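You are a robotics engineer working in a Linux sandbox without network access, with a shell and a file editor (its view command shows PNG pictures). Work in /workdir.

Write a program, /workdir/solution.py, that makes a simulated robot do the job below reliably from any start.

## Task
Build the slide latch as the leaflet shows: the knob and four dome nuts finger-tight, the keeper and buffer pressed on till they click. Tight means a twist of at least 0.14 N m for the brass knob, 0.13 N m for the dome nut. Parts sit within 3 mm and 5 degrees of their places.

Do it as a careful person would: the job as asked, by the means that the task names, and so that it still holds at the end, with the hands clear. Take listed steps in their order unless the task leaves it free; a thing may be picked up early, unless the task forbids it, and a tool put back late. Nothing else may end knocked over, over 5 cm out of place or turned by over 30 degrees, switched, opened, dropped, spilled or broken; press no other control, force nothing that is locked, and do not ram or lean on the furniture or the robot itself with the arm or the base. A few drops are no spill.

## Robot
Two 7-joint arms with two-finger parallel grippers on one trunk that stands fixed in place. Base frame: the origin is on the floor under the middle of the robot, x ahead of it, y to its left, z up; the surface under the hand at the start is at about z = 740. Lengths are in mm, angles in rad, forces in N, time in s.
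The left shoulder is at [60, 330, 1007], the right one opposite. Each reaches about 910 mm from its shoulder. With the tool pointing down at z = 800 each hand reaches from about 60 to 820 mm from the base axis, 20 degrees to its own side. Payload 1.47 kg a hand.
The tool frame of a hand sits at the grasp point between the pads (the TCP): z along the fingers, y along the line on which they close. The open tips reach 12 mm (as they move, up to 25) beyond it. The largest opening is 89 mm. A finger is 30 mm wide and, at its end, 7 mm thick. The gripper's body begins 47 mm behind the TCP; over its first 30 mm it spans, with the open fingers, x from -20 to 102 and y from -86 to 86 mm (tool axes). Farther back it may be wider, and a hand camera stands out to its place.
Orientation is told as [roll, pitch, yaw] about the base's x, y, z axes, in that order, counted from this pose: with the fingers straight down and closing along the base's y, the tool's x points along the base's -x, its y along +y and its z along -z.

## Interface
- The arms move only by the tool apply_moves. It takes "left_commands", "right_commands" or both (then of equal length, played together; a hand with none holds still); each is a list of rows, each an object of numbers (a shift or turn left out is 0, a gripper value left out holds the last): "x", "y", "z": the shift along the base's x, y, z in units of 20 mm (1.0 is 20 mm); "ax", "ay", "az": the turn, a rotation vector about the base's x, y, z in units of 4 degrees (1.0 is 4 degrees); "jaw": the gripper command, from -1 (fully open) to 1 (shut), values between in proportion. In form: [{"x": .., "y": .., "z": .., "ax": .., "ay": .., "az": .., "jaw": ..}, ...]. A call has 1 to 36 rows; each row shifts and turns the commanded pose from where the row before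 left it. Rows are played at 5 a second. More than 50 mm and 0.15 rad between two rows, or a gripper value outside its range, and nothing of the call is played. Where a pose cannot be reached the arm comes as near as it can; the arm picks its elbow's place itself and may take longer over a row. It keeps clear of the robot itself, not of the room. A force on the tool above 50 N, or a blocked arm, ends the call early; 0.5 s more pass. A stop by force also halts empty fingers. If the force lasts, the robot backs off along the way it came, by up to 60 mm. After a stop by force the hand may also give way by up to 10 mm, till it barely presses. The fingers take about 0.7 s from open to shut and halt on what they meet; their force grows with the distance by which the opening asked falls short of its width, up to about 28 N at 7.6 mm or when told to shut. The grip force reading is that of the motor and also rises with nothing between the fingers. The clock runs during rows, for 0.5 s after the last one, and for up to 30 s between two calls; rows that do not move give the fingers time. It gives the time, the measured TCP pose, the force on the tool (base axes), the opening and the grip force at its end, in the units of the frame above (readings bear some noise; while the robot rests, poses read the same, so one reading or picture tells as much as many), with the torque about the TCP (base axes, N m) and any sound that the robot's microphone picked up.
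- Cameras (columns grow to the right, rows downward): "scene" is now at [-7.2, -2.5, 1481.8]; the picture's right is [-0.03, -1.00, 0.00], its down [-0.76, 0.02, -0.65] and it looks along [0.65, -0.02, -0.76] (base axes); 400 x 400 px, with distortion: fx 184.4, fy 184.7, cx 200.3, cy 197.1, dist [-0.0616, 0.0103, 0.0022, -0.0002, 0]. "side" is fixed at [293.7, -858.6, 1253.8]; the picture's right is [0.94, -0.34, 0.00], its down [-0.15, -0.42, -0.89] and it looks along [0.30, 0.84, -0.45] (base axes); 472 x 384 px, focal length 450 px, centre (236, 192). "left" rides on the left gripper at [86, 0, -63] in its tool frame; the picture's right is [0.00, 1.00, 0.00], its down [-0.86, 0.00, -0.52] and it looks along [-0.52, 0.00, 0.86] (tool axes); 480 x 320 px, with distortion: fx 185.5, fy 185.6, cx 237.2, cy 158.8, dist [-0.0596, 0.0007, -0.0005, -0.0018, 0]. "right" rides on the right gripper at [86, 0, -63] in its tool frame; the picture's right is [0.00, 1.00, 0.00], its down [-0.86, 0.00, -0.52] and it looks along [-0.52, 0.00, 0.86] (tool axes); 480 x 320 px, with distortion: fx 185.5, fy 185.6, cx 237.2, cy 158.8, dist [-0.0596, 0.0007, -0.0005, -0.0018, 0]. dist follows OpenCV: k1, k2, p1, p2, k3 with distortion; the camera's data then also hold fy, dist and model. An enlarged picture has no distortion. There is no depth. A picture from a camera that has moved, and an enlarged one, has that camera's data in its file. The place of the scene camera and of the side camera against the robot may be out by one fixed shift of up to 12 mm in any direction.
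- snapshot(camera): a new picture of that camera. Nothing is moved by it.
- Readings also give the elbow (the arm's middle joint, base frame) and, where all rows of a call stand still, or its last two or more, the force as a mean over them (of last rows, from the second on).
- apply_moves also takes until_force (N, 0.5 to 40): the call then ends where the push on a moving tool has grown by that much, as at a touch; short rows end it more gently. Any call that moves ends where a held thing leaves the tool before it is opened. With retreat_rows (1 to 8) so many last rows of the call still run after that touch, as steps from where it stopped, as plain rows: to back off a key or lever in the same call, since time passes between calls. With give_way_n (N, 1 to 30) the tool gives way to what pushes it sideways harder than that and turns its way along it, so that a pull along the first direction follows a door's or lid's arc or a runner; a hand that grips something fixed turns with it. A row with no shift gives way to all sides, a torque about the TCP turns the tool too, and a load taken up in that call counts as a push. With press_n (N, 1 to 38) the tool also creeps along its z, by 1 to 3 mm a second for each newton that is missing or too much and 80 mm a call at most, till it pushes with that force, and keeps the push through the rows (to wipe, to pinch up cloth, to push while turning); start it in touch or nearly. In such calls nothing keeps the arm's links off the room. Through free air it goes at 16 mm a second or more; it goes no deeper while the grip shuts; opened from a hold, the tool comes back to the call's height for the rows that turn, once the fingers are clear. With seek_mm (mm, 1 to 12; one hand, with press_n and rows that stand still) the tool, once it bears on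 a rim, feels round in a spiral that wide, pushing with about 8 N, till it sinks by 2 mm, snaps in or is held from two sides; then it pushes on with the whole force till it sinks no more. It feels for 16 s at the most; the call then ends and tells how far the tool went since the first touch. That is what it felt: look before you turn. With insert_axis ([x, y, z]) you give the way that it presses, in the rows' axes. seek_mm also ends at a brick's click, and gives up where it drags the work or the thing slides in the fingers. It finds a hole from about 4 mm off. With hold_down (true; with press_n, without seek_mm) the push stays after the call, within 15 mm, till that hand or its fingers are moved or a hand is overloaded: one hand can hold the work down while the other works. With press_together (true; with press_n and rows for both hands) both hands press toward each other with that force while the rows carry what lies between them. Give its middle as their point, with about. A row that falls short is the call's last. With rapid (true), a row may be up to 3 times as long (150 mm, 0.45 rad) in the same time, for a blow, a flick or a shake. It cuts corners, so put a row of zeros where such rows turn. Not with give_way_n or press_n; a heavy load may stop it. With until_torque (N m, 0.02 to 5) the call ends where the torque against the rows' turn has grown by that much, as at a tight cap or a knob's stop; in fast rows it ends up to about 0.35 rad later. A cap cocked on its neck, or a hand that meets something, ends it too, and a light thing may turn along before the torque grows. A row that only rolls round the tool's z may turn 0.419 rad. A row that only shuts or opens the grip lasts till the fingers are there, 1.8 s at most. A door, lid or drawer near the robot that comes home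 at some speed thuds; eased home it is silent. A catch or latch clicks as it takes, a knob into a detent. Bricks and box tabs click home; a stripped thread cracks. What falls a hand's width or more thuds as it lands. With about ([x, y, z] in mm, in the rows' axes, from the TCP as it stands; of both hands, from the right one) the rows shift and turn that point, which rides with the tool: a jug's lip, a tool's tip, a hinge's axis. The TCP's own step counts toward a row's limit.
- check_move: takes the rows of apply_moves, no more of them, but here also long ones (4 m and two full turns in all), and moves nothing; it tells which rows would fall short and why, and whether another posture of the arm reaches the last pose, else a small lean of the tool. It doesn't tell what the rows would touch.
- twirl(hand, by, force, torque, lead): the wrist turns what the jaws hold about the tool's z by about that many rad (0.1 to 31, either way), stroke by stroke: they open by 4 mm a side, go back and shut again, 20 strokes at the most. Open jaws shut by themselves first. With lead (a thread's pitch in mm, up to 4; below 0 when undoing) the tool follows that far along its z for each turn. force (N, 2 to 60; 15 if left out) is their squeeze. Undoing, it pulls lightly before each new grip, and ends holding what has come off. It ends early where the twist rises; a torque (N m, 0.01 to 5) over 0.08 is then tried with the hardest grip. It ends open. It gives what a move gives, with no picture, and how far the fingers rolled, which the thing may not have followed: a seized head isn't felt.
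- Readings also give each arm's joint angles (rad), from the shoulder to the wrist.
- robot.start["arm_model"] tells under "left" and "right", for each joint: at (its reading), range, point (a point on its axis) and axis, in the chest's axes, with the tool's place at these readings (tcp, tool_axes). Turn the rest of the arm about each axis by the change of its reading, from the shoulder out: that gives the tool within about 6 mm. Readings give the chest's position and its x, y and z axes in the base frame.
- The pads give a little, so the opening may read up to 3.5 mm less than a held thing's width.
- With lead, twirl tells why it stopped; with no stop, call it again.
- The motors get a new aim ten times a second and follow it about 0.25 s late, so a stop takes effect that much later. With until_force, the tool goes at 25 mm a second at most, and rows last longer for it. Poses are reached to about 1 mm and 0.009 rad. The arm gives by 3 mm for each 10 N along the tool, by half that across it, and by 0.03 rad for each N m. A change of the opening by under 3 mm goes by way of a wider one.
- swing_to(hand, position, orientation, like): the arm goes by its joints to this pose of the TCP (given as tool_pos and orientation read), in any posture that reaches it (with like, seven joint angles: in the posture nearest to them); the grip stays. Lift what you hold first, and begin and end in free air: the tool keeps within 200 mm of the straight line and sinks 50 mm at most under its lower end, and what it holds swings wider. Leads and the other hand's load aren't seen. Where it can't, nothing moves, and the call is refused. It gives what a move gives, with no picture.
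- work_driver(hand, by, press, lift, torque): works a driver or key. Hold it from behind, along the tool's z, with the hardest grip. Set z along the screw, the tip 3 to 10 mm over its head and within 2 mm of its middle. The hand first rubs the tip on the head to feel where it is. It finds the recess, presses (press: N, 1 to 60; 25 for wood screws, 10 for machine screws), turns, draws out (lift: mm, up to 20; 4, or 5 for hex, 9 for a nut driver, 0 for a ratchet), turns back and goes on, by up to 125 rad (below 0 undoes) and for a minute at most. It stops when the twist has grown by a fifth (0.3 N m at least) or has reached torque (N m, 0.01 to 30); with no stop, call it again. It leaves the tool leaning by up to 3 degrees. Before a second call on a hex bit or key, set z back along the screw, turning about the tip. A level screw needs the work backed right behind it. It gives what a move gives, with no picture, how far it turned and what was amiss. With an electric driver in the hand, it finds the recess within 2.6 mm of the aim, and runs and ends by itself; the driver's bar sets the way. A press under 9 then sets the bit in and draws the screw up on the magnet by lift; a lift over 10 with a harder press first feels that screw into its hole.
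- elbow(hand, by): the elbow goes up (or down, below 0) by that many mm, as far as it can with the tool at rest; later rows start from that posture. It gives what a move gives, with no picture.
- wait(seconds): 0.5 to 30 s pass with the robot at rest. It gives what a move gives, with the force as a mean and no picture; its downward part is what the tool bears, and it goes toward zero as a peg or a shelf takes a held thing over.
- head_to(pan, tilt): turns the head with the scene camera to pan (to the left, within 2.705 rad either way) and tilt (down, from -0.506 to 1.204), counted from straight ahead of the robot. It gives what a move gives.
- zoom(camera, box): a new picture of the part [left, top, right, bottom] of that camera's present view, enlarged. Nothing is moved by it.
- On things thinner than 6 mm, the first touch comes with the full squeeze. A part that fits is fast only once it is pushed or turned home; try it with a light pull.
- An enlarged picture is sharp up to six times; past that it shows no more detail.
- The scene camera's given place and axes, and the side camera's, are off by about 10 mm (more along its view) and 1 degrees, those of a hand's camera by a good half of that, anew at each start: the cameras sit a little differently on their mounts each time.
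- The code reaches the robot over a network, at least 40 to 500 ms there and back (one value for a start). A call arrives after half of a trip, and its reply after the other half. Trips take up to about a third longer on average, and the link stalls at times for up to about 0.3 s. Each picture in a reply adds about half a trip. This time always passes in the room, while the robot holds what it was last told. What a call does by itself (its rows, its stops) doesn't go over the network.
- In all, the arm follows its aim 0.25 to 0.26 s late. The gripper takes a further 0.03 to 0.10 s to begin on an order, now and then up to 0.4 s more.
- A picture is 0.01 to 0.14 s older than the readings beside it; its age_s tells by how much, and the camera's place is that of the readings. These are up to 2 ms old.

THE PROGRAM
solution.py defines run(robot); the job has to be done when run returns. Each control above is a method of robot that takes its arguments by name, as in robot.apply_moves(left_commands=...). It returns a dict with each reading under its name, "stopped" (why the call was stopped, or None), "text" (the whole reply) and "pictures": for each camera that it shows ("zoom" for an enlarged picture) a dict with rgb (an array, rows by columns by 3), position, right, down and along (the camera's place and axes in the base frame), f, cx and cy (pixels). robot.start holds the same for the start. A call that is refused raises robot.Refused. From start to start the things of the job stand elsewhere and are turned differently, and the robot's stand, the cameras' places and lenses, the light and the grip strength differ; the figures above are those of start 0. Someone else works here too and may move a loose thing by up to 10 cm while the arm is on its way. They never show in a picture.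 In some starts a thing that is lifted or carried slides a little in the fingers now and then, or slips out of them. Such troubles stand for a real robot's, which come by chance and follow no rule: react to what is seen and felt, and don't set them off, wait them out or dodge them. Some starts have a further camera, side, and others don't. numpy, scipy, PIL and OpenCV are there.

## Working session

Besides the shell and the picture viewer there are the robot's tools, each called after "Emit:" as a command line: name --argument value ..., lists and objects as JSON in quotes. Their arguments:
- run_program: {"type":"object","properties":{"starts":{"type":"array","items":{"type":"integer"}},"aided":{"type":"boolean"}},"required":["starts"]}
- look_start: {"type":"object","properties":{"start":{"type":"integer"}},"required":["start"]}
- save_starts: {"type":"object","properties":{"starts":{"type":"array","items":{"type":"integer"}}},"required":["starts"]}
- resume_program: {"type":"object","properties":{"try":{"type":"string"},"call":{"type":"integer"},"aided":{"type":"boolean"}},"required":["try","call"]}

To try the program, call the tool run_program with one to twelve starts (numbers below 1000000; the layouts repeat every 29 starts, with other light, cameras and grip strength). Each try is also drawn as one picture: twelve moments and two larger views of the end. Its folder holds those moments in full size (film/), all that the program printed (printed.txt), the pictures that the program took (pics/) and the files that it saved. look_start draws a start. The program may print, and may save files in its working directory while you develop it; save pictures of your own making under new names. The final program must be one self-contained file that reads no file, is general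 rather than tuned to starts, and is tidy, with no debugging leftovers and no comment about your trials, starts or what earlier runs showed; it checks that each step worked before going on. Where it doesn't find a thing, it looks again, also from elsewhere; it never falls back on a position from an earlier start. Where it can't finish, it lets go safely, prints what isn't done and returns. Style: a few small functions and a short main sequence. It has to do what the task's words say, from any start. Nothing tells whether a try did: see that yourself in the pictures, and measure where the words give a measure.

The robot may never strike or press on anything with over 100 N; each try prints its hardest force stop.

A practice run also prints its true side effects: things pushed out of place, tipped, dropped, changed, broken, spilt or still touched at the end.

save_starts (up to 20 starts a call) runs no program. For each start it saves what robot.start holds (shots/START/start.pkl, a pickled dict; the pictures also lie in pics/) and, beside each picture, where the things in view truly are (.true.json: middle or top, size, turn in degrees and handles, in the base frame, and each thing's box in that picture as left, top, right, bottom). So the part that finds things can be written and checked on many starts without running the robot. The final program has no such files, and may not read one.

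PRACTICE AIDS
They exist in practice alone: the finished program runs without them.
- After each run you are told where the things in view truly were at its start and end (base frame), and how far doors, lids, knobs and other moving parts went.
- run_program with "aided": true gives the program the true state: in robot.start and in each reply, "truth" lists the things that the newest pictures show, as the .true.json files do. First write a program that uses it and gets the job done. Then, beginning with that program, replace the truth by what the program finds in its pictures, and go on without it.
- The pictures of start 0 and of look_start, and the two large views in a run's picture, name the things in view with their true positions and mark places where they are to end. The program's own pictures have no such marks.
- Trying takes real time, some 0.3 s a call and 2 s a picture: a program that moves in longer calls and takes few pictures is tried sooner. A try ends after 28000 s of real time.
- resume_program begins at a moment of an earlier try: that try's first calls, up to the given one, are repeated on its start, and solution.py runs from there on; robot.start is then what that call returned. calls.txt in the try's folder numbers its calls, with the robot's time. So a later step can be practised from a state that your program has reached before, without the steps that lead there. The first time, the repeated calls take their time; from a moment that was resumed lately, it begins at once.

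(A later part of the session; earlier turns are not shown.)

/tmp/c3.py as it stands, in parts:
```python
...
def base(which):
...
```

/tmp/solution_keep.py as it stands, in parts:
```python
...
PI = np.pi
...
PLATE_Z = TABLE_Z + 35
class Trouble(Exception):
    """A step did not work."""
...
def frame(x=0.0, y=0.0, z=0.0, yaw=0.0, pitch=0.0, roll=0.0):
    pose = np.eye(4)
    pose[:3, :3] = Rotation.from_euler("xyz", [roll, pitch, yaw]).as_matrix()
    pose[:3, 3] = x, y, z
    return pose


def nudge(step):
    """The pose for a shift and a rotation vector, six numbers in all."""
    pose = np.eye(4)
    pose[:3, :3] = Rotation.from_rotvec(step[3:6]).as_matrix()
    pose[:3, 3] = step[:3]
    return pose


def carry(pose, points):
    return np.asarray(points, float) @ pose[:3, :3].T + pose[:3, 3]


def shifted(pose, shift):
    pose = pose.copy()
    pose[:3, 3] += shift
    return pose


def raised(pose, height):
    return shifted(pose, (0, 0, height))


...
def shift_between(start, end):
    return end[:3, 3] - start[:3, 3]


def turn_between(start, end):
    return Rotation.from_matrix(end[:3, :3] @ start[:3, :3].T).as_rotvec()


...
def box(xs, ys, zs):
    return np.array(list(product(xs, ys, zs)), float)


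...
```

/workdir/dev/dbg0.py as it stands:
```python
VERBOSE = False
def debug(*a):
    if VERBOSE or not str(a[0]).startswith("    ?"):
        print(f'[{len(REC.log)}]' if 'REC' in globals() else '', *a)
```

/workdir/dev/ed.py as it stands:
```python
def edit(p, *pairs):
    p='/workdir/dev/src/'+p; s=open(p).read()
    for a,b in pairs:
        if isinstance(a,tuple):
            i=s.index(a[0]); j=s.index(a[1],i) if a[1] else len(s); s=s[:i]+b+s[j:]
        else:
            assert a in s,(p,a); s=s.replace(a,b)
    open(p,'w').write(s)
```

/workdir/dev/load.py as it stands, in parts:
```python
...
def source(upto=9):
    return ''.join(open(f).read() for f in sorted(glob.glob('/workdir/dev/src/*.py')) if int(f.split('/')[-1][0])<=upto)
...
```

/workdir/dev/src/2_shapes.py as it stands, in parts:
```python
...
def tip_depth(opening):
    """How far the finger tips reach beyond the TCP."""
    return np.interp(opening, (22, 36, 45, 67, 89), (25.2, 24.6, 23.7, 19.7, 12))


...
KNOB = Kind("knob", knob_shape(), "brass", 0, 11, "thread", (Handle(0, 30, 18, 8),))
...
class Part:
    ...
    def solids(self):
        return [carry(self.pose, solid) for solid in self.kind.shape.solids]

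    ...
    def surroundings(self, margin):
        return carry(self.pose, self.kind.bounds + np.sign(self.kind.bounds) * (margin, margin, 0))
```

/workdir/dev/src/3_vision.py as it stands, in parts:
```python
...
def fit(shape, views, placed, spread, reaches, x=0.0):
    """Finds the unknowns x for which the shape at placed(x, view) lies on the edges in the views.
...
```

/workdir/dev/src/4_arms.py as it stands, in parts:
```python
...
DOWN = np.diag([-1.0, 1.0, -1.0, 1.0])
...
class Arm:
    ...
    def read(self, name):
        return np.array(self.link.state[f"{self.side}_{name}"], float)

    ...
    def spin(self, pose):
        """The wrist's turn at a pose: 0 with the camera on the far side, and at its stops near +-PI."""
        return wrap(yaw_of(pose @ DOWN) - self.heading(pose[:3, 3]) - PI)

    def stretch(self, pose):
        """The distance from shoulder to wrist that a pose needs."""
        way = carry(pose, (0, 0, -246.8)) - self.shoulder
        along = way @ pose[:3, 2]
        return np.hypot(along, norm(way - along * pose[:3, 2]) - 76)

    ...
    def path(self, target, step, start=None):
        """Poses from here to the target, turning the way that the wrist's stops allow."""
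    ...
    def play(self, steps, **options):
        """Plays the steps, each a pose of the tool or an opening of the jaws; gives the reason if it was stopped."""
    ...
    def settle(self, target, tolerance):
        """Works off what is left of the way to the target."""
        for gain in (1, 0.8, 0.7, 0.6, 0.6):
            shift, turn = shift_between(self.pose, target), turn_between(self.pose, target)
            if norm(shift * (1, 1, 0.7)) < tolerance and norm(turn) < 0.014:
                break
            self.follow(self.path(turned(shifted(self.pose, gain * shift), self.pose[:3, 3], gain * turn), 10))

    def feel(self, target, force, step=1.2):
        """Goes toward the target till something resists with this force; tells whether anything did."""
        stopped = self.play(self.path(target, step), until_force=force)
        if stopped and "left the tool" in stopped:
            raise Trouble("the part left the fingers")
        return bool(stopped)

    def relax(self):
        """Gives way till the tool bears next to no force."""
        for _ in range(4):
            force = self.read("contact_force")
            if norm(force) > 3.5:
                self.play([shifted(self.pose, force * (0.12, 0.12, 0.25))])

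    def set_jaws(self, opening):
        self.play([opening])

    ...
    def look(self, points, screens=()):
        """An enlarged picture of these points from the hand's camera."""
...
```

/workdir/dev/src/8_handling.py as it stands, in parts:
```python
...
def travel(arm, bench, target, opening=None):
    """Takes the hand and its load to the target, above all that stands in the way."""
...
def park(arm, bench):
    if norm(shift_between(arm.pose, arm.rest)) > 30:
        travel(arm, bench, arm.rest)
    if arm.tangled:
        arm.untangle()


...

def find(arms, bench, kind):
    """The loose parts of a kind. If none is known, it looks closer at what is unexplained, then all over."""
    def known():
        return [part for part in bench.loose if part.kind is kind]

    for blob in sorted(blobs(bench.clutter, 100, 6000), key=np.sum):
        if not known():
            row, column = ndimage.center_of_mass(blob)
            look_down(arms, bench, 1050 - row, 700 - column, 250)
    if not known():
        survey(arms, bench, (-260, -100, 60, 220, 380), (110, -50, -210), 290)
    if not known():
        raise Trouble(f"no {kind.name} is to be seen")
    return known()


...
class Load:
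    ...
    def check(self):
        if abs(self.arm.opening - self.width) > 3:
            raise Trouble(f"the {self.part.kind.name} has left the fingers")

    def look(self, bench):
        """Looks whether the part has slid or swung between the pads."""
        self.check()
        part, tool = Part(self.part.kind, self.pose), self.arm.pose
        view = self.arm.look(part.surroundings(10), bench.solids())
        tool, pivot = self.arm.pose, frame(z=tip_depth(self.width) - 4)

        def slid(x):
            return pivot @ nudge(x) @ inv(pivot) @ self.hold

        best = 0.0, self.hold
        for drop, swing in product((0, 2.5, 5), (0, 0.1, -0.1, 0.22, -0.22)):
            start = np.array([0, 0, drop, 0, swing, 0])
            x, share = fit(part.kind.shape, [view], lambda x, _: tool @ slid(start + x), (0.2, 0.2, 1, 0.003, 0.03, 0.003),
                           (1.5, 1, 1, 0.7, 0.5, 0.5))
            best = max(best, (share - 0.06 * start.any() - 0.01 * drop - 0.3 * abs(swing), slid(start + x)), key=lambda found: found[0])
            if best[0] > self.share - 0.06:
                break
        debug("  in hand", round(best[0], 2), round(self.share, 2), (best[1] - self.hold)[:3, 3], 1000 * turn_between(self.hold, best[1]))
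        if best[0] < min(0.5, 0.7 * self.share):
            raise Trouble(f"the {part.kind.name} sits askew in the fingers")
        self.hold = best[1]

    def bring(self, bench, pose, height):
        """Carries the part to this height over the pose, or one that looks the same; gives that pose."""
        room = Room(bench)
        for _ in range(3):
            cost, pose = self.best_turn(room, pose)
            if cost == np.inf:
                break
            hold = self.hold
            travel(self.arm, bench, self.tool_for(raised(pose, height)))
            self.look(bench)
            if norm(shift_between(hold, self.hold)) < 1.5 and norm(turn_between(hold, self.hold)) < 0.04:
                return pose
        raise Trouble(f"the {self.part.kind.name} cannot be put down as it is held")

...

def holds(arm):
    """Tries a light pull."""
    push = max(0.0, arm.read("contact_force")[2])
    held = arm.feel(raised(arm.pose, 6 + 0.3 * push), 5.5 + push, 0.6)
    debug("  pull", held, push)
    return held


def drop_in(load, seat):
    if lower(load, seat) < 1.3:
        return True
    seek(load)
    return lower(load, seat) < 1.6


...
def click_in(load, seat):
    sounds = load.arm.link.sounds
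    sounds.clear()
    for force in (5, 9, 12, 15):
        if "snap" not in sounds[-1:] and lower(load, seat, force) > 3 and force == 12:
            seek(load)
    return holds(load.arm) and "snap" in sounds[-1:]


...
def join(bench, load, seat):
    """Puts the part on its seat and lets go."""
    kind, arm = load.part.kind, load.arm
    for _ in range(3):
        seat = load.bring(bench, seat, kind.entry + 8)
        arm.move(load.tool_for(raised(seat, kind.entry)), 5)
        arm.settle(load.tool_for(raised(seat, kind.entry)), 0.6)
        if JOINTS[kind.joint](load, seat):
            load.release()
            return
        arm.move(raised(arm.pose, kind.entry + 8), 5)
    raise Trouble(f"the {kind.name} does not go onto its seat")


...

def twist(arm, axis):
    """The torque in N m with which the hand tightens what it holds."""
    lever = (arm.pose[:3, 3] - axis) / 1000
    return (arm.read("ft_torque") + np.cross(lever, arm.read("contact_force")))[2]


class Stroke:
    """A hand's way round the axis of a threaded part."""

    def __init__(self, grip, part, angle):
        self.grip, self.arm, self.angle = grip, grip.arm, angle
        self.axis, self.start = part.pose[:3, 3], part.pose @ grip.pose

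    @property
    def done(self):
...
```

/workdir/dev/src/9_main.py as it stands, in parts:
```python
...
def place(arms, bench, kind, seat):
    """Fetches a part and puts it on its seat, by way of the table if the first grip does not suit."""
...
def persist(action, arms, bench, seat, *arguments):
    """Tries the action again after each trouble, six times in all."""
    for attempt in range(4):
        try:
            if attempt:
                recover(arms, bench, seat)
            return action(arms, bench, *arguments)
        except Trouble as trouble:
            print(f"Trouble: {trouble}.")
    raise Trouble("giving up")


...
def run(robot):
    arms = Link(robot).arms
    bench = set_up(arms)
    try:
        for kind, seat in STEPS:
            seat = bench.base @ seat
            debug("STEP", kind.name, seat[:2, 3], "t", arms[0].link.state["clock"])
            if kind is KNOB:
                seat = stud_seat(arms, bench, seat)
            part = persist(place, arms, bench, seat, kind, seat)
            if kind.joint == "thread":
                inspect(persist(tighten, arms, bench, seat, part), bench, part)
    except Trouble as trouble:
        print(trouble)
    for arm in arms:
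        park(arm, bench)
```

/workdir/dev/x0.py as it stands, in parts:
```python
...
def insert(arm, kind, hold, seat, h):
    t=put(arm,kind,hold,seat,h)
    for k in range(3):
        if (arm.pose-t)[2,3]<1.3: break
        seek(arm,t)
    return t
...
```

```bash
cd /workdir; cat > /tmp/e.py <<'EOF'
import sys; sys.path.insert(0,'/workdir/dev')
from ed import edit
edit('4_arms.py',(("    def relax(self):","    def set_jaws"),'''    def relax(self, limit=3.5):
        """Gives way till the tool bears next to no force."""
        for _ in range(4):
            force = self.read("contact_force")
            if norm(force) > limit:
                self.play([shifted(self.pose, force * (0.12, 0.12, 0.25))])

'''))
edit('8_handling.py',
(("    def look(self, bench):","    def bring("),'''    def look(self, bench):
        """Looks whether the part has slid between the pads."""
        self.check()
        kind = self.part.kind
        view = self.arm.look(Part(kind, self.pose).surroundings(10), bench.solids())
        tool, pivot = self.arm.pose, frame(z=tip_depth(self.width) - 4)

        def slid(x):
            return pivot @ nudge(x) @ inv(pivot) @ self.hold

        options = []
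        for drop in (0, 2.5, 5):
            start = np.array([0, 0, drop, 0, 0, 0])
            x, share = fit(kind.shape, [view], lambda x, _: tool @ slid(start + x), (0.2, 0.2, 1, 0.003, 0.03, 0.003),
                           (1.5, 1, 1, 0.7, 0.5, 0.5))
            options.append((share - 0.06 * (drop > 0) - 0.01 * drop, slid(start + x)))
        share, hold = max(options, key=lambda option: option[0])
        debug("  in hand", round(share, 2), round(self.share, 2), (hold - self.hold)[:3, 3], 1000 * turn_between(self.hold, hold))
        if share < min(0.5, 0.7 * self.share):
            raise Trouble(f"the {kind.name} sits askew in the fingers")
        self.hold = hold

'''),
(("def holds(arm):","def drop_in"),'''def holds(arm):
    """Tries a light pull."""
    arm.relax(1.5)
    start = arm.pose
    stopped = arm.feel(raised(start, 8), 5, 0.6)
    debug("  pull", stopped, shift_between(start, arm.pose), arm.read("contact_force"), arm.link.sounds[-2:])
    return stopped or shift_between(start, arm.pose)[2] < 3.5


'''),
("    sounds.clear()\n",""),
("    kind, arm = load.part.kind, load.arm\n    for _ in range(3):\n","    kind, arm = load.part.kind, load.arm\n    arm.link.sounds.clear()\n    for _ in range(3):\n"),
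(("def twist(arm, axis):","class Stroke"),""),
("def find(arms, bench, kind):",'''def overview(arms, bench):
    """A picture of the whole base, always from the same place."""
    arm = min(arms, key=lambda arm: abs(bench.base[1, 3] - arm.shoulder[1]))
    pose = frame(yaw=PI, pitch=0.35) @ DOWN
    pose[:3, 3] = raised(bench.base, 240)[:3, 3] - (pose @ arm.mount)[:3, 3]
    for other in arms:
        if other.tangled:
            park(other, bench)
    travel(arm, bench, pose, 60)
    arm.settle(pose, 1)
    return arm.look(carry(bench.base, box((-160, 160), (-70, 70), (0,))))


def find(arms, bench, kind):'''))
edit('9_main.py',('''            if kind is KNOB:
''','''            overview(arms, bench)
            if kind is KNOB:
'''),('''    except Trouble as trouble:
        print(trouble)
''','''        overview(arms, bench)
    except Trouble as trouble:
        print(trouble)
'''))
EOF
python3 /tmp/e.py; dev/build.sh 9 dev/dbg0.py; python3 - <<'EOF'
import sys; sys.path.insert(0,'/workdir/dev')
from load import *
exec(source(9))
class L: pass
for side in ('right','left'):
    arm=Arm(None,side)
    for bx,by in ((525,-130),(725,20),(725,-130),(525,20),(725,-30)):
        pose = frame(yaw=PI, pitch=0.35) @ DOWN
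        pose[:3, 3] = np.array([bx,by,PLATE_Z+240]) - (pose @ arm.mount)[:3, 3]
        print(side,bx,by,pose[:3,3],round(arm.stretch(pose)),round(arm.spin(pose),2))
EOF
```

```text
right 525 -130 [ 465.82 -130.    926.33] 332 -0.46
right 725 20 [665.82  20.   926.33] 570 -0.52
right 725 -130 [ 665.82 -130.    926.33] 503 -0.32
right 525 20 [465.82  20.   926.33] 423 -0.71
right 725 -30 [665.82 -30.   926.33] 544 -0.46
left 525 -130 [ 465.82 -130.    926.33] 505 0.85
left 725 20 [665.82  20.   926.33] 549 0.47
left 725 -130 [ 665.82 -130.    926.33] 636 0.65
left 525 20 [465.82  20.   926.33] 395 0.65
left 725 -30 [665.82 -30.   926.33] 575 0.54
```

Emit:
run_program --starts '[29,30,31,32,33,35,36,38,39,40,42,43]' --aided true

```text
start 29: the program ran to its end; ended at 1251 s after 670 calls; force stops 0; side effects: none; picture: runs/026_start29/film.png
truly, at the start (base frame, mm): nylon liner middle [495.0, -68.0, 748.0], turned -167.0 degrees; bolt guide middle [716.0, 259.0, 751.0], turned -80.0 degrees; nylon liner middle [610.0, 223.0, 748.0], turned -26.0 degrees; bolt guide middle [467.0, 253.0, 751.0], turned -43.0 degrees; slide bar middle [531.0, 64.0, 748.0], turned -3.0 degrees; brass knob middle [578.0, -161.0, 760.0], turned 136.0 degrees; dome nut middle [737.0, -402.0, 749.0], turned -113.0 degrees; dome nut middle [532.0, -271.0, 749.0], turned 36.0 degrees; dome nut middle [454.0, -375.0, 749.0], turned -82.0 degrees; dome nut middle [767.0, -38.0, 749.0], turned -167.0 degrees; brass keeper middle [634.0, -304.0, 751.0], turned -136.0 degrees; rubber buffer middle [500.0, -149.0, 749.0], turned 167.0 degrees; cracked wheel middle [595.0, 330.0, 751.0], turned -90.0 degrees; axle nut middle [670.0, 441.0, 826.0], turned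 -90.0 degrees
truly, at the end (base frame, mm): nylon liner middle [675.0, -35.0, 780.0], turned 89.0 degrees; bolt guide middle [675.0, -125.0, 786.0], turned -90.0 degrees; nylon liner middle [675.0, -125.0, 780.0], turned -90.0 degrees; bolt guide middle [675.0, -35.0, 786.0], turned -90.0 degrees; slide bar middle [675.0, -80.0, 785.0], turned 89.0 degrees; brass knob middle [675.0, -80.0, 807.0], turned 178.0 degrees; dome nut middle [647.0, -35.0, 806.0], turned 43.0 degrees; dome nut middle [703.0, -125.0, 806.0], turned 168.0 degrees; dome nut middle [703.0, -35.0, 806.0], turned 43.0 degrees; dome nut middle [647.0, -125.0, 806.0], turned -79.0 degrees; brass keeper middle [675.0, -188.0, 786.0], turned -90.0 degrees; rubber buffer middle [675.0, 36.0, 784.0], turned 164.0 degrees; combination spanner middle [510.0, 495.0, 757.0], turned -90.0 degrees; spanner rest middle [510.0, 495.0, 747.0], turned -90.0 degrees; axle nut middle [670.0, 505.0, 826.0], turned -90.0 degrees; axle nut middle [670.0, 441.0, 826.0], turned -90.0 degrees
hand 0.89 0.87 [ 0.48 -0.02 -0.51] [ 0.46 20.47 -0.  ]
[541]   lower 4 [-0.45  0.19  5.65] [ 0.2 -0.8 -1.7] []
[542]   turned [0.15 0.46 5.44] [0.7 1.1 3. ]
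[547]   pull True [ 0.3 -0.1  1.7] [ 0.1  0.8 -5.2] []
[550]   strokes right 0 240
[555]     stroke 0 29.6 [-0.1  0.2  1. ] [-0.93  0.98 -0.64]
[557]     stroke 1 29.4 [-0.1 -0.4 -1.5] [ 0.37  0.38 -1.04]
[559]     stroke 2 29.6 [-0.1  0.2  0. ] [ 0.67 -0.32  0.06]
[561]     stroke 3 29.5 [ 0.  -0.7 -0.2] [ 0.57 -0.32  0.26]
[563]     stroke 4 29.2 [ 0.2 -0.1  0.8] [-0.43 -0.22 -1.54]
[565]     stroke 5 29.8 [-0.5 -0.1 -0.1] [-0.43  0.58 -1.04]
[567]     stroke 6 29.6 [-2.3 -0.4 -1. ] [ 0.27  0.38 -0.54]
[569]     stroke 7 29.4 [ 0.7 -0.5  0.9] [ 0.27 -0.42  0.66]
[574]   creep 0.86 [0.02 0.23 0.25 0.27] 29.2
[575]   tight after 4.8 turns
[578]   seen 0.93 [ 0.09 -0.01  0.3 ] [1.41 0.01 0.04]
[578] STEP buffer [675.06  35.95] t 1106.3
[586]   spot buffer left [ 499.4  -148.58] 0.87 [-0.37  0.3 ] 0.0 tilt 0 cost 0.8
[589]   spot buffer left [ 499.35 -148.34] 0.87 [-0.05  0.24] -0.0 tilt 0 cost 0.8
[595]   taken 19.7 27.6 0.72 [-1.22 -0.06 -0.  ] [-0.48  0.4  -0.  ]
[598]   in hand 0.7 0.72 [-0.03 -0.   -0.07] [ 0.05 -9.92  0.  ]
[604]   lower 5 [-0.54  1.07  7.58] [-0.1  0.6  0.9] []
[605]   lower 9 [-0.64  0.87  7.68] [-1.2  2.1  1.3] []
[606]   lower 12 [-0.34  0.47 -0.12] [-0.4  1.1  0.6] []
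[607]   lower 15 [-0.2   0.4  -0.53] [-7.2  3.8  9.1] []
[612]   pull True [-0.2  0.1  0.3] [ 3.2 -1.  -0.8] []
[616]   in hand 0.55 0.72 [-0.12 -0.01 -0.8 ] [-0.02 -7.02  0.  ]
[619]   lower 5 [-0.21  0.63  1.37] [ 0.4 -0.2  0.2] []
[620]   lower 9 [-0.17  0.65  0.57] [-4.6  2.7  6.6] []
[621]   lower 12 [ 0.11  0.63 -0.73] [-9.3  6.4 15.9] ['snap']
[626]   pull True [0. 0. 0.] [ 3.5 -1.   0.2] ['snap']
[631]   seen 0.84 [-0.4   0.44 -0.18] [ 0.48 -0.96 -0.05]
[631] STEP keeper [ 674.8  -188.05] t 1186.9
[638]   spot keeper right [ 633.74 -303.22] 0.94 [-0.66  0.68] -0.0 tilt 0 cost 0.5
[641]   spot keeper right [ 633.99 -303.29] 0.93 [ 0.25 -0.06] 0.0 tilt 0 cost 0.5
[647]   taken 34.3 27.6 0.94 [ 0.35 -0.05  0.11] [0.2  0.13 0.11]
[650]   in hand 0.93 0.94 [0.19 0.07 0.03] [-0.05  5.85  0.91]
[652]   lower 5 [ 0.12 -0.08  0.89] [-0.1 -0.6 -3.6] []
[653]   lower 9 [ 0.12 -0.08  0.89] [-0.1 -0.4 -0.9] []
[654]   lower 12 [ 0.06  0.02 -0.21] [-0.9  0.5 -1.4] ['snap']
[659]   pull True [0. 0. 0.] [-2.5 -0.3 -4.4] ['snap']
[664]   seen 0.93 [ 0.03  0.13 -0.39] [-2.45 -7.05 -1.12]
calls 670 pictures 105 real s 1720

start 30: the program ran to its end; ended at 1352 s after 713 calls; force stops 0; side effects: none; picture: runs/026_start30/film.png
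truly, at the start (base frame, mm): nylon liner middle [601.0, -123.0, 748.0], turned 74.0 degrees; bolt guide middle [770.0, 158.0, 751.0], turned -180.0 degrees; nylon liner middle [694.0, 179.0, 748.0], turned -161.0 degrees; bolt guide middle [467.0, 164.0, 751.0], turned 172.0 degrees; slide bar middle [561.0, 37.0, 748.0], turned 41.0 degrees; brass knob middle [464.0, -324.0, 760.0], turned -23.0 degrees; dome nut middle [566.0, -293.0, 749.0], turned 80.0 degrees; dome nut middle [771.0, -137.0, 749.0], turned -28.0 degrees; dome nut middle [527.0, -95.0, 749.0], turned -97.0 degrees; dome nut middle [566.0, -198.0, 749.0], turned 157.0 degrees; brass keeper middle [756.0, -347.0, 751.0], turned 109.0 degrees; rubber buffer middle [613.0, 250.0, 749.0], turned 4.0 degrees
truly, at the end (base frame, mm): nylon liner middle [674.0, -125.0, 780.0], turned -90.0 degrees; bolt guide middle [674.0, -125.0, 786.0], turned 90.0 degrees; nylon liner middle [675.0, -35.0, 780.0], turned 89.0 degrees; bolt guide middle [674.0, -35.0, 786.0], turned 89.0 degrees; slide bar middle [675.0, -80.0, 785.0], turned 89.0 degrees; brass knob middle [675.0, -80.0, 807.0], turned 57.0 degrees; dome nut middle [703.0, -35.0, 806.0], turned -137.0 degrees; dome nut middle [647.0, -125.0, 806.0], turned 98.0 degrees; dome nut middle [647.0, -35.0, 806.0], turned 42.0 degrees; dome nut middle [703.0, -125.0, 806.0], turned -139.0 degrees; brass keeper middle [675.0, -188.0, 786.0], turned 90.0 degrees; rubber buffer middle [675.0, 36.0, 784.0], turned -58.0 degrees; combination spanner middle [510.0, 495.0, 757.0], turned -90.0 degrees; spanner rest middle [510.0, 495.0, 747.0], turned -90.0 degrees; axle nut middle [670.0, 505.0, 826.0], turned -90.0 degrees; axle nut middle [670.0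, 441.0, 826.0], turned -90.0 degrees
 cost 0.5
[584]   spot knob right [ 551.11 -223.71] 0.95 [-0.1   0.07] 0.0 tilt 0 cost 0.5
[591]   taken 29.4 28.2 0.88 [0.04 0.14 0.14] [0.14 0.63 0.14]
[594]   in hand 0.91 0.88 [-0.16 -0.08  0.24] [ 0.32 -8.83 -0.  ]
[598]   lower 4 [0.12 0.24 6.21] [-0.3  0.2  1.4] []
[599]   turned [ 0.28 -0.03  6.01] [-0.3 -0.2  3.4]
[602]   pull True [0.1 0.1 1.6] [ 0.  -0.4 -4.3] []
[607]   strokes right 0 240
[611]     stroke 0 29.0 [-0.1 -0.7  0.2] [ 0.31 -0.18 -0.51]
[613]     stroke 1 29.4 [-0.3  0.   1.4] [ 0.91 -0.28  0.09]
[615]     stroke 2 29.7 [-0.4 -0.1  0.8] [-0.09 -0.38  0.39]
[617]     stroke 3 29.2 [1.5 0.4 0.6] [1.21 0.32 0.19]
[619]     stroke 4 29.5 [-1.4 -0.6  1. ] [-0.09  0.12  1.19]
[621]     stroke 5 29.5 [1.6 0.3 2.2] [-0.59 -0.58  0.89]
[623]     stroke 6 29.5 [-1.   0.3  2.3] [0.61 0.62 1.09]
[625]     stroke 7 29.7 [0.5 0.5 0.7] [-0.19 -0.08  0.79]
[630]   creep 0.86 [0.06 0.26 0.24 0.31] 29.7
[631]   tight after 4.8 turns
[635]   seen 0.94 [-0.09  0.02  0.46] [ 0.62  0.46 -0.12]
[635] STEP buffer [674.86  36.09] t 1215.1
[645]   spot buffer left [612.94 250.27] 0.89 [-0.37  1.08] 0.0 tilt 0 cost 0.6
[648]   spot buffer left [613.02 249.89] 0.89 [ 0.08 -0.38] 0.0 tilt 0 cost 0.6
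[653]   taken 19.3 28.1 0.86 [-0.24 -0.14  0.  ] [ 0.22 -0.11  0.  ]
[656]   in hand 0.79 0.86 [-0.14 -0.03 -0.01] [ -0.04 -14.07   0.  ]
[661]   lower 5 [-0.15 -1.39  9.75] [-0.3  0.   0. ] []
[662]   lower 9 [ 0.15 -1.69  9.75] [-0.4 -0.3  1.1] []
[663]   lower 12 [-0.18 -1.14  9.65] [-0.9  0.4  2. ] []
[664]   seek stopped in row 1 (left hand): it sank and bears again, or is held from two sides; the commanded pose is now the measured one
[665]   pull True [0. 0. 0.] [ 0.4  0.  -1.3] ['snap']
[669]   seen 0.85 [ 0.17  0.33 -0.32] [-1.39 -1.31 -0.11]
[669] STEP keeper [ 674.92 -187.91] t 1277.8
[678]   spot keeper right [ 756.04 -347.53] 0.87 [-0.38 -1.07] 0.01 tilt 0 cost 0.7
[681]   spot keeper right [ 755.93 -347.52] 0.96 [-0.11  0.01] 0.0 tilt 0.06 cost 0.8
[687]   taken 33.7 28.0 0.78 [ 0.56  0.01 -0.11] [ 0.24 -0.06 -0.13]
[690]   in hand 0.93 0.78 [ 0.13 -0.01  0.63] [ 0.04 12.15 -0.98]
[692]   lower 5 [1.69 2.03 9.62] [ 0.   0.5 -1.9] []
[693]   lower 9 [-0.22  0.31  8.02] [-0.3 -0.3 -3.4] []
[694]   lower 12 [0.14 0.11 0.42] [-5.3 -3.1  4.9] []
[695]   lower 15 [-0.02  0.11 -0.58] [-12.5  -3.5  13.9] ['snap']
[700]   pull True [0. 0. 0.] [ 3.7  1.  -3.8] ['snap']
[706]   seen 0.93 [-0.49 -0.02 -0.91] [-2.4  -5.86  0.55]
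calls 713 pictures 111 real s 1891

start 31: the program ran to its end; ended at 1165 s after 595 calls; force stops 0; side effects: none; picture: runs/026_start31/film.png
truly, at the start (base frame, mm): nylon liner middle [498.0, -185.0, 748.0], turned -69.0 degrees; bolt guide middle [598.0, 157.0, 751.0], turned 73.0 degrees; nylon liner middle [492.0, 84.0, 748.0], turned 67.0 degrees; bolt guide middle [729.0, 297.0, 751.0], turned -17.0 degrees; slide bar middle [480.0, 232.0, 748.0], turned 99.0 degrees; brass knob middle [746.0, -33.0, 760.0], turned -78.0 degrees; dome nut middle [522.0, -294.0, 749.0], turned 81.0 degrees; dome nut middle [579.0, -131.0, 749.0], turned -59.0 degrees; dome nut middle [714.0, -315.0, 749.0], turned -118.0 degrees; dome nut middle [584.0, 18.0, 749.0], turned 110.0 degrees; brass keeper middle [621.0, -243.0, 751.0], turned 105.0 degrees; rubber buffer middle [715.0, 149.0, 749.0], turned -90.0 degrees; cracked wheel middle [595.0, 380.0, 751.0], turned -90.0 degrees
truly, at the end (base frame, mm): nylon liner middle [674.0, -75.0, 780.0], turned -90.0 degrees; bolt guide middle [674.0, -74.0, 786.0], turned 90.0 degrees; nylon liner middle [676.0, 15.0, 780.0], turned 89.0 degrees; bolt guide middle [675.0, 14.0, 786.0], turned -90.0 degrees; slide bar middle [675.0, -32.0, 785.0], turned 89.0 degrees; brass knob middle [675.0, -32.0, 807.0], turned 0.0 degrees; dome nut middle [703.0, -75.0, 806.0], turned -136.0 degrees; dome nut middle [647.0, 15.0, 806.0], turned 133.0 degrees; dome nut middle [647.0, -75.0, 806.0], turned -18.0 degrees; dome nut middle [703.0, 15.0, 806.0], turned -106.0 degrees; brass keeper middle [675.0, -138.0, 786.0], turned 90.0 degrees; rubber buffer middle [675.0, 86.0, 784.0], turned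 0.0 degrees; combination spanner middle [510.0, 545.0, 757.0], turned -90.0 degrees; spanner rest middle [510.0, 545.0, 747.0], turned -90.0 degrees; cracked wheel middle [595.0, 380.0, 751.0], turned -90.0 degrees; axle nut middle [670.0, 491.0, 826.0], turned -90.0 degrees
1] [ 0.16 -0.38 -0.03]
[457]     stroke 9 16.8 [1.  0.7 0.2] [-0.44  0.72 -0.53]
[461]   creep 0.88 [0.17 0.21 0.3 ] 17.7
[462]   tight after 4.64 turns
[465]   seen 0.89 [-0.02 -0.23 -0.16] [1.42 1.97 8.21]
[465] STEP knob [675.07 -30.05] t 918.0
[472]   bar 0.9 [ 0.71 -1.    0.  ]
[475]   spot knob right [745.42 -33.14] 0.93 [ 0.39 -0.56] 0.0 tilt 0.24 cost 1.4
[478]   spot knob right [745.54 -33.26] 0.97 [ 0.12 -0.12] -0.0 tilt 0.24 cost 1.4
[483]   taken 29.4 28.1 0.88 [0.53 0.25 0.33] [-0.46  0.05  0.08]
[486]   in hand 0.95 0.88 [ 0.07 -0.04 -0.2 ] [0.18 4.21 0.1 ]
[492]   lower 4 [-0.49 -0.41  6.  ] [-0.7  0.1 -1.1] []
[493]   turned [-0.28 -0.05  6.09] [ 0.5 -0.6  2.4]
[498]   pull True [ 0.3 -0.2  0.8] [-0.4 -1.  -4.6] []
[501]   strokes right 0 240
[505]     stroke 0 29.6 [0.6 0.2 0.8] [ 0.23 -0.35 -0.68]
[507]     stroke 1 29.3 [ 0.6 -0.8 -0.1] [-0.37  0.25  0.52]
[509]     stroke 2 29.2 [-0.7  0.5 -0.1] [0.23 0.45 0.42]
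[511]     stroke 3 29.8 [-0.3  0.8  0.7] [0.03 0.45 0.42]
[513]     stroke 4 29.6 [ 0.5 -0.8 -1.2] [-0.67 -0.65  0.52]
[515]     stroke 5 29.2 [-0.1  0.2  1.2] [-0.07 -0.15  0.52]
[517]     stroke 6 29.4 [-1.2 -1.3  0.7] [0.43 0.55 0.32]
[519]     stroke 7 29.6 [ 0.1  0.7 -0.5] [-0.77  0.65  0.02]
[523]   creep 0.81 [0.1  0.22 0.26] 29.4
[524]   tight after 4.8 turns
[527]   seen 0.92 [-0.11 -0.28  0.57] [ 0.46 -0.26  0.  ]
[527] STEP buffer [675.17  85.95] t 1043.1
[535]   spot buffer left [714.36 148.77] 0.88 [-0.47 -0.12] 0.0 tilt 0 cost 0.9
[538]   spot buffer left [714.35 148.74] 0.91 [-0.01 -0.02] 0.0 tilt 0 cost 0.9
[543]   taken 19.6 28.0 0.78 [-0.25  0.25 -0.3 ] [-0.14  0.85 -0.31]
[546]   in hand 0.79 0.78 [-0.13 -0.01 -0.02] [  0.02 -12.03   0.  ]
[550]   lower 5 [-0.5  -0.05 -0.31] [-0.9  1.  -0.2] ['snap']
[551]   pull True [ 0.  -0.1  0. ] [-0.5 -0.9 -1.6] ['snap']
[555]   seen 0.78 [-0.17  0.17 -0.31] [ 1.02  0.66 -0.13]
[555] STEP keeper [ 674.98 -138.05] t 1094.7
[566]   spot keeper right [ 620.6  -243.56] 0.96 [0.01 0.17] -0.0 tilt 0 cost 0.4
[569]   spot keeper right [ 620.6  -243.63] 0.85 [ 0.01 -0.07] 0.0 tilt 0 cost 0.4
[574]   taken 34.1 28.0 0.8 [0.6  0.3  0.11] [ 0.56 -0.05  0.11]
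[577]   in hand 0.93 0.8 [ 0.09 -0.02  0.48] [0.03 9.29 0.13]
[579]   lower 5 [ 0.18 -0.53  0.79] [ 0.6  0.6 -1.8] []
[580]   lower 9 [-0.24 -0.13 -0.11] [ 1.5  1.4 -4.9] ['snap']
[585]   pull True [0.1 0.  0. ] [-1.6 -1.  -4.1] ['snap']
[590]   seen 0.9 [ 0.02  0.02 -0.37] [-0.6  -9.54 -0.44]
calls 595 pictures 98 real s 1619

start 32: the program ran to its end; ended at 275 s after 162 calls; force stops 0; side effects: sl liner0 is still touched; picture: runs/026_start32/film.png
truly, at the start (base frame, mm): nylon liner middle [283.0, -10.0, 748.0], turned -103.0 degrees; bolt guide middle [502.0, 120.0, 751.0], turned -165.0 degrees; nylon liner middle [373.0, -33.0, 748.0], turned 70.0 degrees; bolt guide middle [605.0, 89.0, 751.0], turned -12.0 degrees; slide bar middle [332.0, -175.0, 748.0], turned -98.0 degrees; brass knob middle [495.0, -291.0, 760.0], turned 24.0 degrees; dome nut middle [623.0, -8.0, 749.0], turned -162.0 degrees; dome nut middle [264.0, -271.0, 749.0], turned -40.0 degrees; dome nut middle [619.0, -283.0, 749.0], turned -44.0 degrees; dome nut middle [427.0, -124.0, 749.0], turned 176.0 degrees; brass keeper middle [411.0, 58.0, 751.0], turned 132.0 degrees; rubber buffer middle [439.0, -199.0, 749.0], turned -105.0 degrees; cracked wheel middle [445.0, 330.0, 751.0], turned -90.0 degrees; axle nut middle [520.0, 441.0, 826.0], turned -90.0 degrees; cheek plate middle [520.0, 473.0, 818.0], turned -90.0 degrees; axle nut middle [520.0, 505.0, 826.0], turned -90.0 degrees
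truly, at the end (base frame, mm): nylon liner middle [339.0, -480.0, 960.0], turned -90.0 degrees; bolt guide middle [502.0, 120.0, 751.0], turned -165.0 degrees; nylon liner middle [524.0, -35.0, 780.0], turned 90.0 degrees; bolt guide middle [605.0, 89.0, 751.0], turned -12.0 degrees; slide bar middle [332.0, -175.0, 748.0], turned -98.0 degrees; brass knob middle [495.0, -291.0, 760.0], turned 24.0 degrees; dome nut middle [623.0, -8.0, 749.0], turned -162.0 degrees; dome nut middle [264.0, -271.0, 749.0], turned -40.0 degrees; dome nut middle [619.0, -283.0, 749.0], turned -44.0 degrees; dome nut middle [427.0, -124.0, 749.0], turned 176.0 degrees; brass keeper middle [411.0, 58.0, 751.0], turned 132.0 degrees; rubber buffer middle [439.0, -199.0, 749.0], turned -105.0 degrees; combination spanner middle [360.0, 495.0, 757.0], turned -90.0 degrees; axle nut middle [520.0, 505.0, 826.0], turned -90.0 degrees; spanner rest middle [360.0, 495.0, 747.0], turned -90.0 degrees; axle nut middle [520.0, 441.0, 826.0], turned -90.0 degrees
[19] calibrated right 5 0.96 [ 2.74 -5.13 -0.21 -8.21  2.29 11.03 -4.38 -1.81  0.16 -6.64]
[36] calibrated left 5 0.97 [ 6.22  0.21 -3.09  1.43  7.2   8.52 -0.03  0.04 -0.   -0.01]
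[36] base [524.98 -80.   775.16] -0.30241875552627917
[56] survey [('dome nut', 267, -269), ('slide bar', 332, -175), ('dome nut', 426, -125), ('buffer', 440, -199), ('knob', 495, -292), ('dome nut', 621, -278), ('guide', 503, 120), ('guide', 605, 88), ('dome nut', 621, -9), ('liner', 283, -10), ('liner', 373, -33), ('keeper', 411, 59)]
[56] STEP liner [524.99 -35.  ] t 99.3
[63]   spot liner left [373.3  -32.88] 0.98 [0.45 0.11] -0.0 tilt 0 cost 0.4
[66]   spot liner left [373.12 -32.87] 0.98 [-0.18  0.01] 0.0 tilt 0 cost 0.4
[71]   taken 24.1 26.9 0.93 [-0.12  0.12  0.19] [0.   0.18 0.19]
[74]   in hand 0.53 0.93 [ 0.05 -0.11  4.95] [-0.06  3.89 -0.18]
Trouble: the left hand did not get where it should (stopped in row 1 (left hand): the held thing left the tool; the commanded pose is now the measured one).
[84]   spot liner left [283.4  -10.14] 0.97 [ 0.21 -0.17] -0.0 tilt 0 cost 0.4
[87]   spot liner left [283.28 -10.05] 0.98 [-0.12  0.09] 0.0 tilt 0 cost 0.4
[92]   taken 24.0 27.5 0.9 [ 0.37 -0.02 -0.11] [ 0.43 -0.19 -0.11]
[95]   in hand 0.94 0.9 [-0.07 -0.01  0.02] [ 0.24 -4.45 -0.34]
Trouble: the left hand did not get where it should (out of reach).
[101]   aside [394.98 -40.  ]
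[105]   in hand 0.63 0.9 [-0.31  0.01 -0.34] [  0.06 -34.77  -0.  ]
[117]   spot liner right [396.38 -40.2 ] 0.94 [0.97 0.17] 0.01 tilt 0 cost 0.4
[120]   spot liner right [396.5  -40.51] 0.95 [ 0.12 -0.32] -0.0 tilt 0 cost 0.4
[125]   taken 23.8 27.1 0.76 [-1.07  0.88 -0.12] [-0.15 -0.41 -0.12]
[128]   in hand 0.66 0.76 [-0.06  0.01 -0.02] [-0.56 -7.49  0.54]
Trouble: the right hand did not get where it should (out of reach).
[134]   aside [394.98 -40.  ]
[137]   in hand 0.74 0.76 [-0.09 -0.01 -0.41] [-0.41 -9.97  0.32]
[148]   spot liner right [395.7  -39.55] 0.96 [0.46 0.69] -0.05 tilt 0 cost 0.4
[151]   spot liner right [395.87 -39.54] 0.95 [0.17 0.01] 0.0 tilt 0 cost 0.4
[155]   taken 24.0 27.4 0.79 [-0.33  0.03  0.99] [-0.07 -0.15  0.99]
[158]   in hand 0.87 0.79 [-0.07 -0.03  0.06] [ 0.27 -7.93 -0.28]
Trouble: the right hand did not get where it should (out of reach).
giving up
calls 162 pictures 39 real s 463

start 33: the program ran to its end; ended at 385 s after 220 calls; force stops 0; side effects: none; picture: runs/026_start33/film.png
truly, at the start (base frame, mm): nylon liner middle [476.0, 53.0, 748.0], turned -87.0 degrees; bolt guide middle [632.0, 363.0, 751.0], turned -135.0 degrees; nylon liner middle [390.0, 239.0, 748.0], turned -24.0 degrees; bolt guide middle [700.0, 217.0, 751.0], turned -101.0 degrees; slide bar middle [556.0, 32.0, 748.0], turned 88.0 degrees; brass knob middle [684.0, -200.0, 760.0], turned 9.0 degrees; dome nut middle [506.0, 110.0, 749.0], turned -121.0 degrees; dome nut middle [494.0, -275.0, 749.0], turned 152.0 degrees; dome nut middle [696.0, -43.0, 749.0], turned -157.0 degrees; dome nut middle [443.0, -271.0, 749.0], turned 171.0 degrees; brass keeper middle [451.0, -154.0, 751.0], turned 129.0 degrees;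 rubber buffer middle [452.0, 253.0, 749.0], turned 52.0 degrees; cracked wheel middle [545.0, 380.0, 751.0], turned -90.0 degrees; axle nut middle [620.0, 491.0, 826.0], turned -90.0 degrees; combination spanner middle [460.0, 545.0, 757.0], turned -90.0 degrees; cheek plate middle [620.0, 523.0, 818.0], turned -90.0 degrees
truly, at the end (base frame, mm): nylon liner middle [626.0, 15.0, 780.0], turned -90.0 degrees; bolt guide middle [585.0, 209.0, 751.0], turned 49.0 degrees; nylon liner middle [625.0, -75.0, 780.0], turned -91.0 degrees; bolt guide middle [700.0, 217.0, 751.0], turned -101.0 degrees; slide bar middle [625.0, -30.0, 785.0], turned 89.0 degrees; brass knob middle [684.0, -200.0, 760.0], turned 9.0 degrees; dome nut middle [506.0, 110.0, 749.0], turned -121.0 degrees; dome nut middle [494.0, -275.0, 749.0], turned 152.0 degrees; dome nut middle [696.0, -43.0, 749.0], turned -157.0 degrees; dome nut middle [443.0, -271.0, 749.0], turned 171.0 degrees; brass keeper middle [451.0, -154.0, 751.0], turned 129.0 degrees; rubber buffer middle [452.0, 253.0, 749.0], turned 52.0 degrees; combination spanner middle [460.0, 545.0, 757.0], turned -90.0 degrees; spanner rest middle [460.0, 545.0, 747.0], turned -90.0 degrees; axle nut middle [620.0, 491.0, 826.0], turned -90.0 degrees; cracked wheel middle [545.0, 380.0, 751.0], turned -90.0 degrees
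6] 0.96 [-0.17  0.2 ] -0.0 tilt 0 cost 0.5
[71]   taken 23.8 28.1 0.92 [ 0.04 -0.03 -0.41] [-0.02 -0.63 -0.41]
[74]   in hand 0.9 0.92 [-0.06  0.01 -0.13] [ 0.51 -0.96 -0.41]
[81]   lower 5 [ 0.21  0.21 -0.22] [ 0.8 -0.1 -0.3] []
[85]   seen 0.95 [ 0.27 -0.13 -0.14] [-0.3  -4.23  5.58]
[85] STEP liner [624.98 -75.05] t 154.4
[94]   spot liner left [389.91 238.76] 0.95 [-0.21  0.59] 0.01 tilt 0 cost 0.9
[97]   spot liner left [390.34 238.68] 0.96 [ 0.43 -0.08] 0.0 tilt 0 cost 0.9
[103]   taken 23.9 28.3 0.88 [ 0.03 -0.18  0.49] [ 0.08 -0.08  0.49]
[106]   in hand 0.9 0.88 [ 0.01 -0.02  0.03] [ 0.48  3.17 -0.44]
[109]   lower 5 [-0.32  0.34 -0.08] [-1.1  0.   1.4] []
[113]   seen 0.96 [-0.14  0.29  0.04] [ 0.3  -0.66 18.19]
[113] STEP slide bar [624.95 -30.05] t 204.4
[122]   spot slide bar left [556.28  31.72] 0.89 [-0.01  0.08] -0.0 tilt 0 cost 5.6
[125]   spot slide bar left [556.19  31.86] 0.9 [-0.08  0.13] 0.0 tilt 0 cost 5.6
[132]   taken 7.3 28.5 0.84 [-0.5  -0.29 -0.38] [-0.07  0.16 -0.38]
[132]   aside [494.95 -15.02]
[135]   in hand 0.92 0.84 [ 0.23  0.01 -0.27] [-0.78  9.34  2.47]
[142]   spot slide bar right [495.56 -15.68] 0.86 [ 0.19 -0.67] 0.0 tilt 0 cost 0.6
[145]   spot slide bar right [495.85 -15.59] 0.81 [0.3 0.1] -0.01 tilt 0 cost 0.6
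[151]   taken 22.0 27.8 0.78 [0.04 0.18 0.5 ] [-0.03  0.54  0.5 ]
[154]   in hand 0.79 0.78 [ 0.07 -0.05 -0.16] [0.06 0.26 1.71]
[156]   lower 5 [ 0.65 -0.59 -0.19] [-0.6  0.2 -1.8] []
[160]   seen 0.89 [ 0.7  -0.49 -0.24] [ 0.95  1.52 -2.68]
[160] STEP guide [624.92  14.95] t 287.1
[169]   spot guide left [624.08 366.88] 0.14 [-8.08  4.49] 0.08 tilt 0 cost 0.5
Trouble: the guide is not where it was.
[176]   spot guide left [627.96 312.61] 0.93 [-0.2   0.29] 0.0 tilt 0 cost 0.5
[179]   spot guide left [627.98 312.81] 0.92 [0.02 0.19] -0.0 tilt 0 cost 0.5
[185]   taken 23.8 27.7 0.94 [ 0.31  0.03 -0.21] [ 0.32  0.14 -0.21]
Trouble: the left hand did not get where it should (stopped in row 10 (left hand): the held thing left the tool; the commanded pose is now the measured one).
[193]   spot guide left [584.36 209.4 ] 0.83 [-0.9  -0.31] -0.0 tilt 0 cost 0.5
[196]   spot guide left [584.49 209.55] 0.84 [0.13 0.14] -0.0 tilt 0 cost 0.5
Trouble: the fingers missed the guide.
[209]   spot guide left [584.39 209.42] 0.83 [-0.55  0.04] -0.0 tilt 0 cost 0.5
[212]   spot guide left [584.18 209.66] 0.86 [-0.21  0.24] -0.0 tilt 0 cost 0.5
Trouble: the fingers missed the guide.
giving up
calls 220 pictures 51 real s 614

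start 35: the program ran to its end; ended at 494 s after 243 calls; force stops 0; side effects: none; picture: runs/026_start35/film.png
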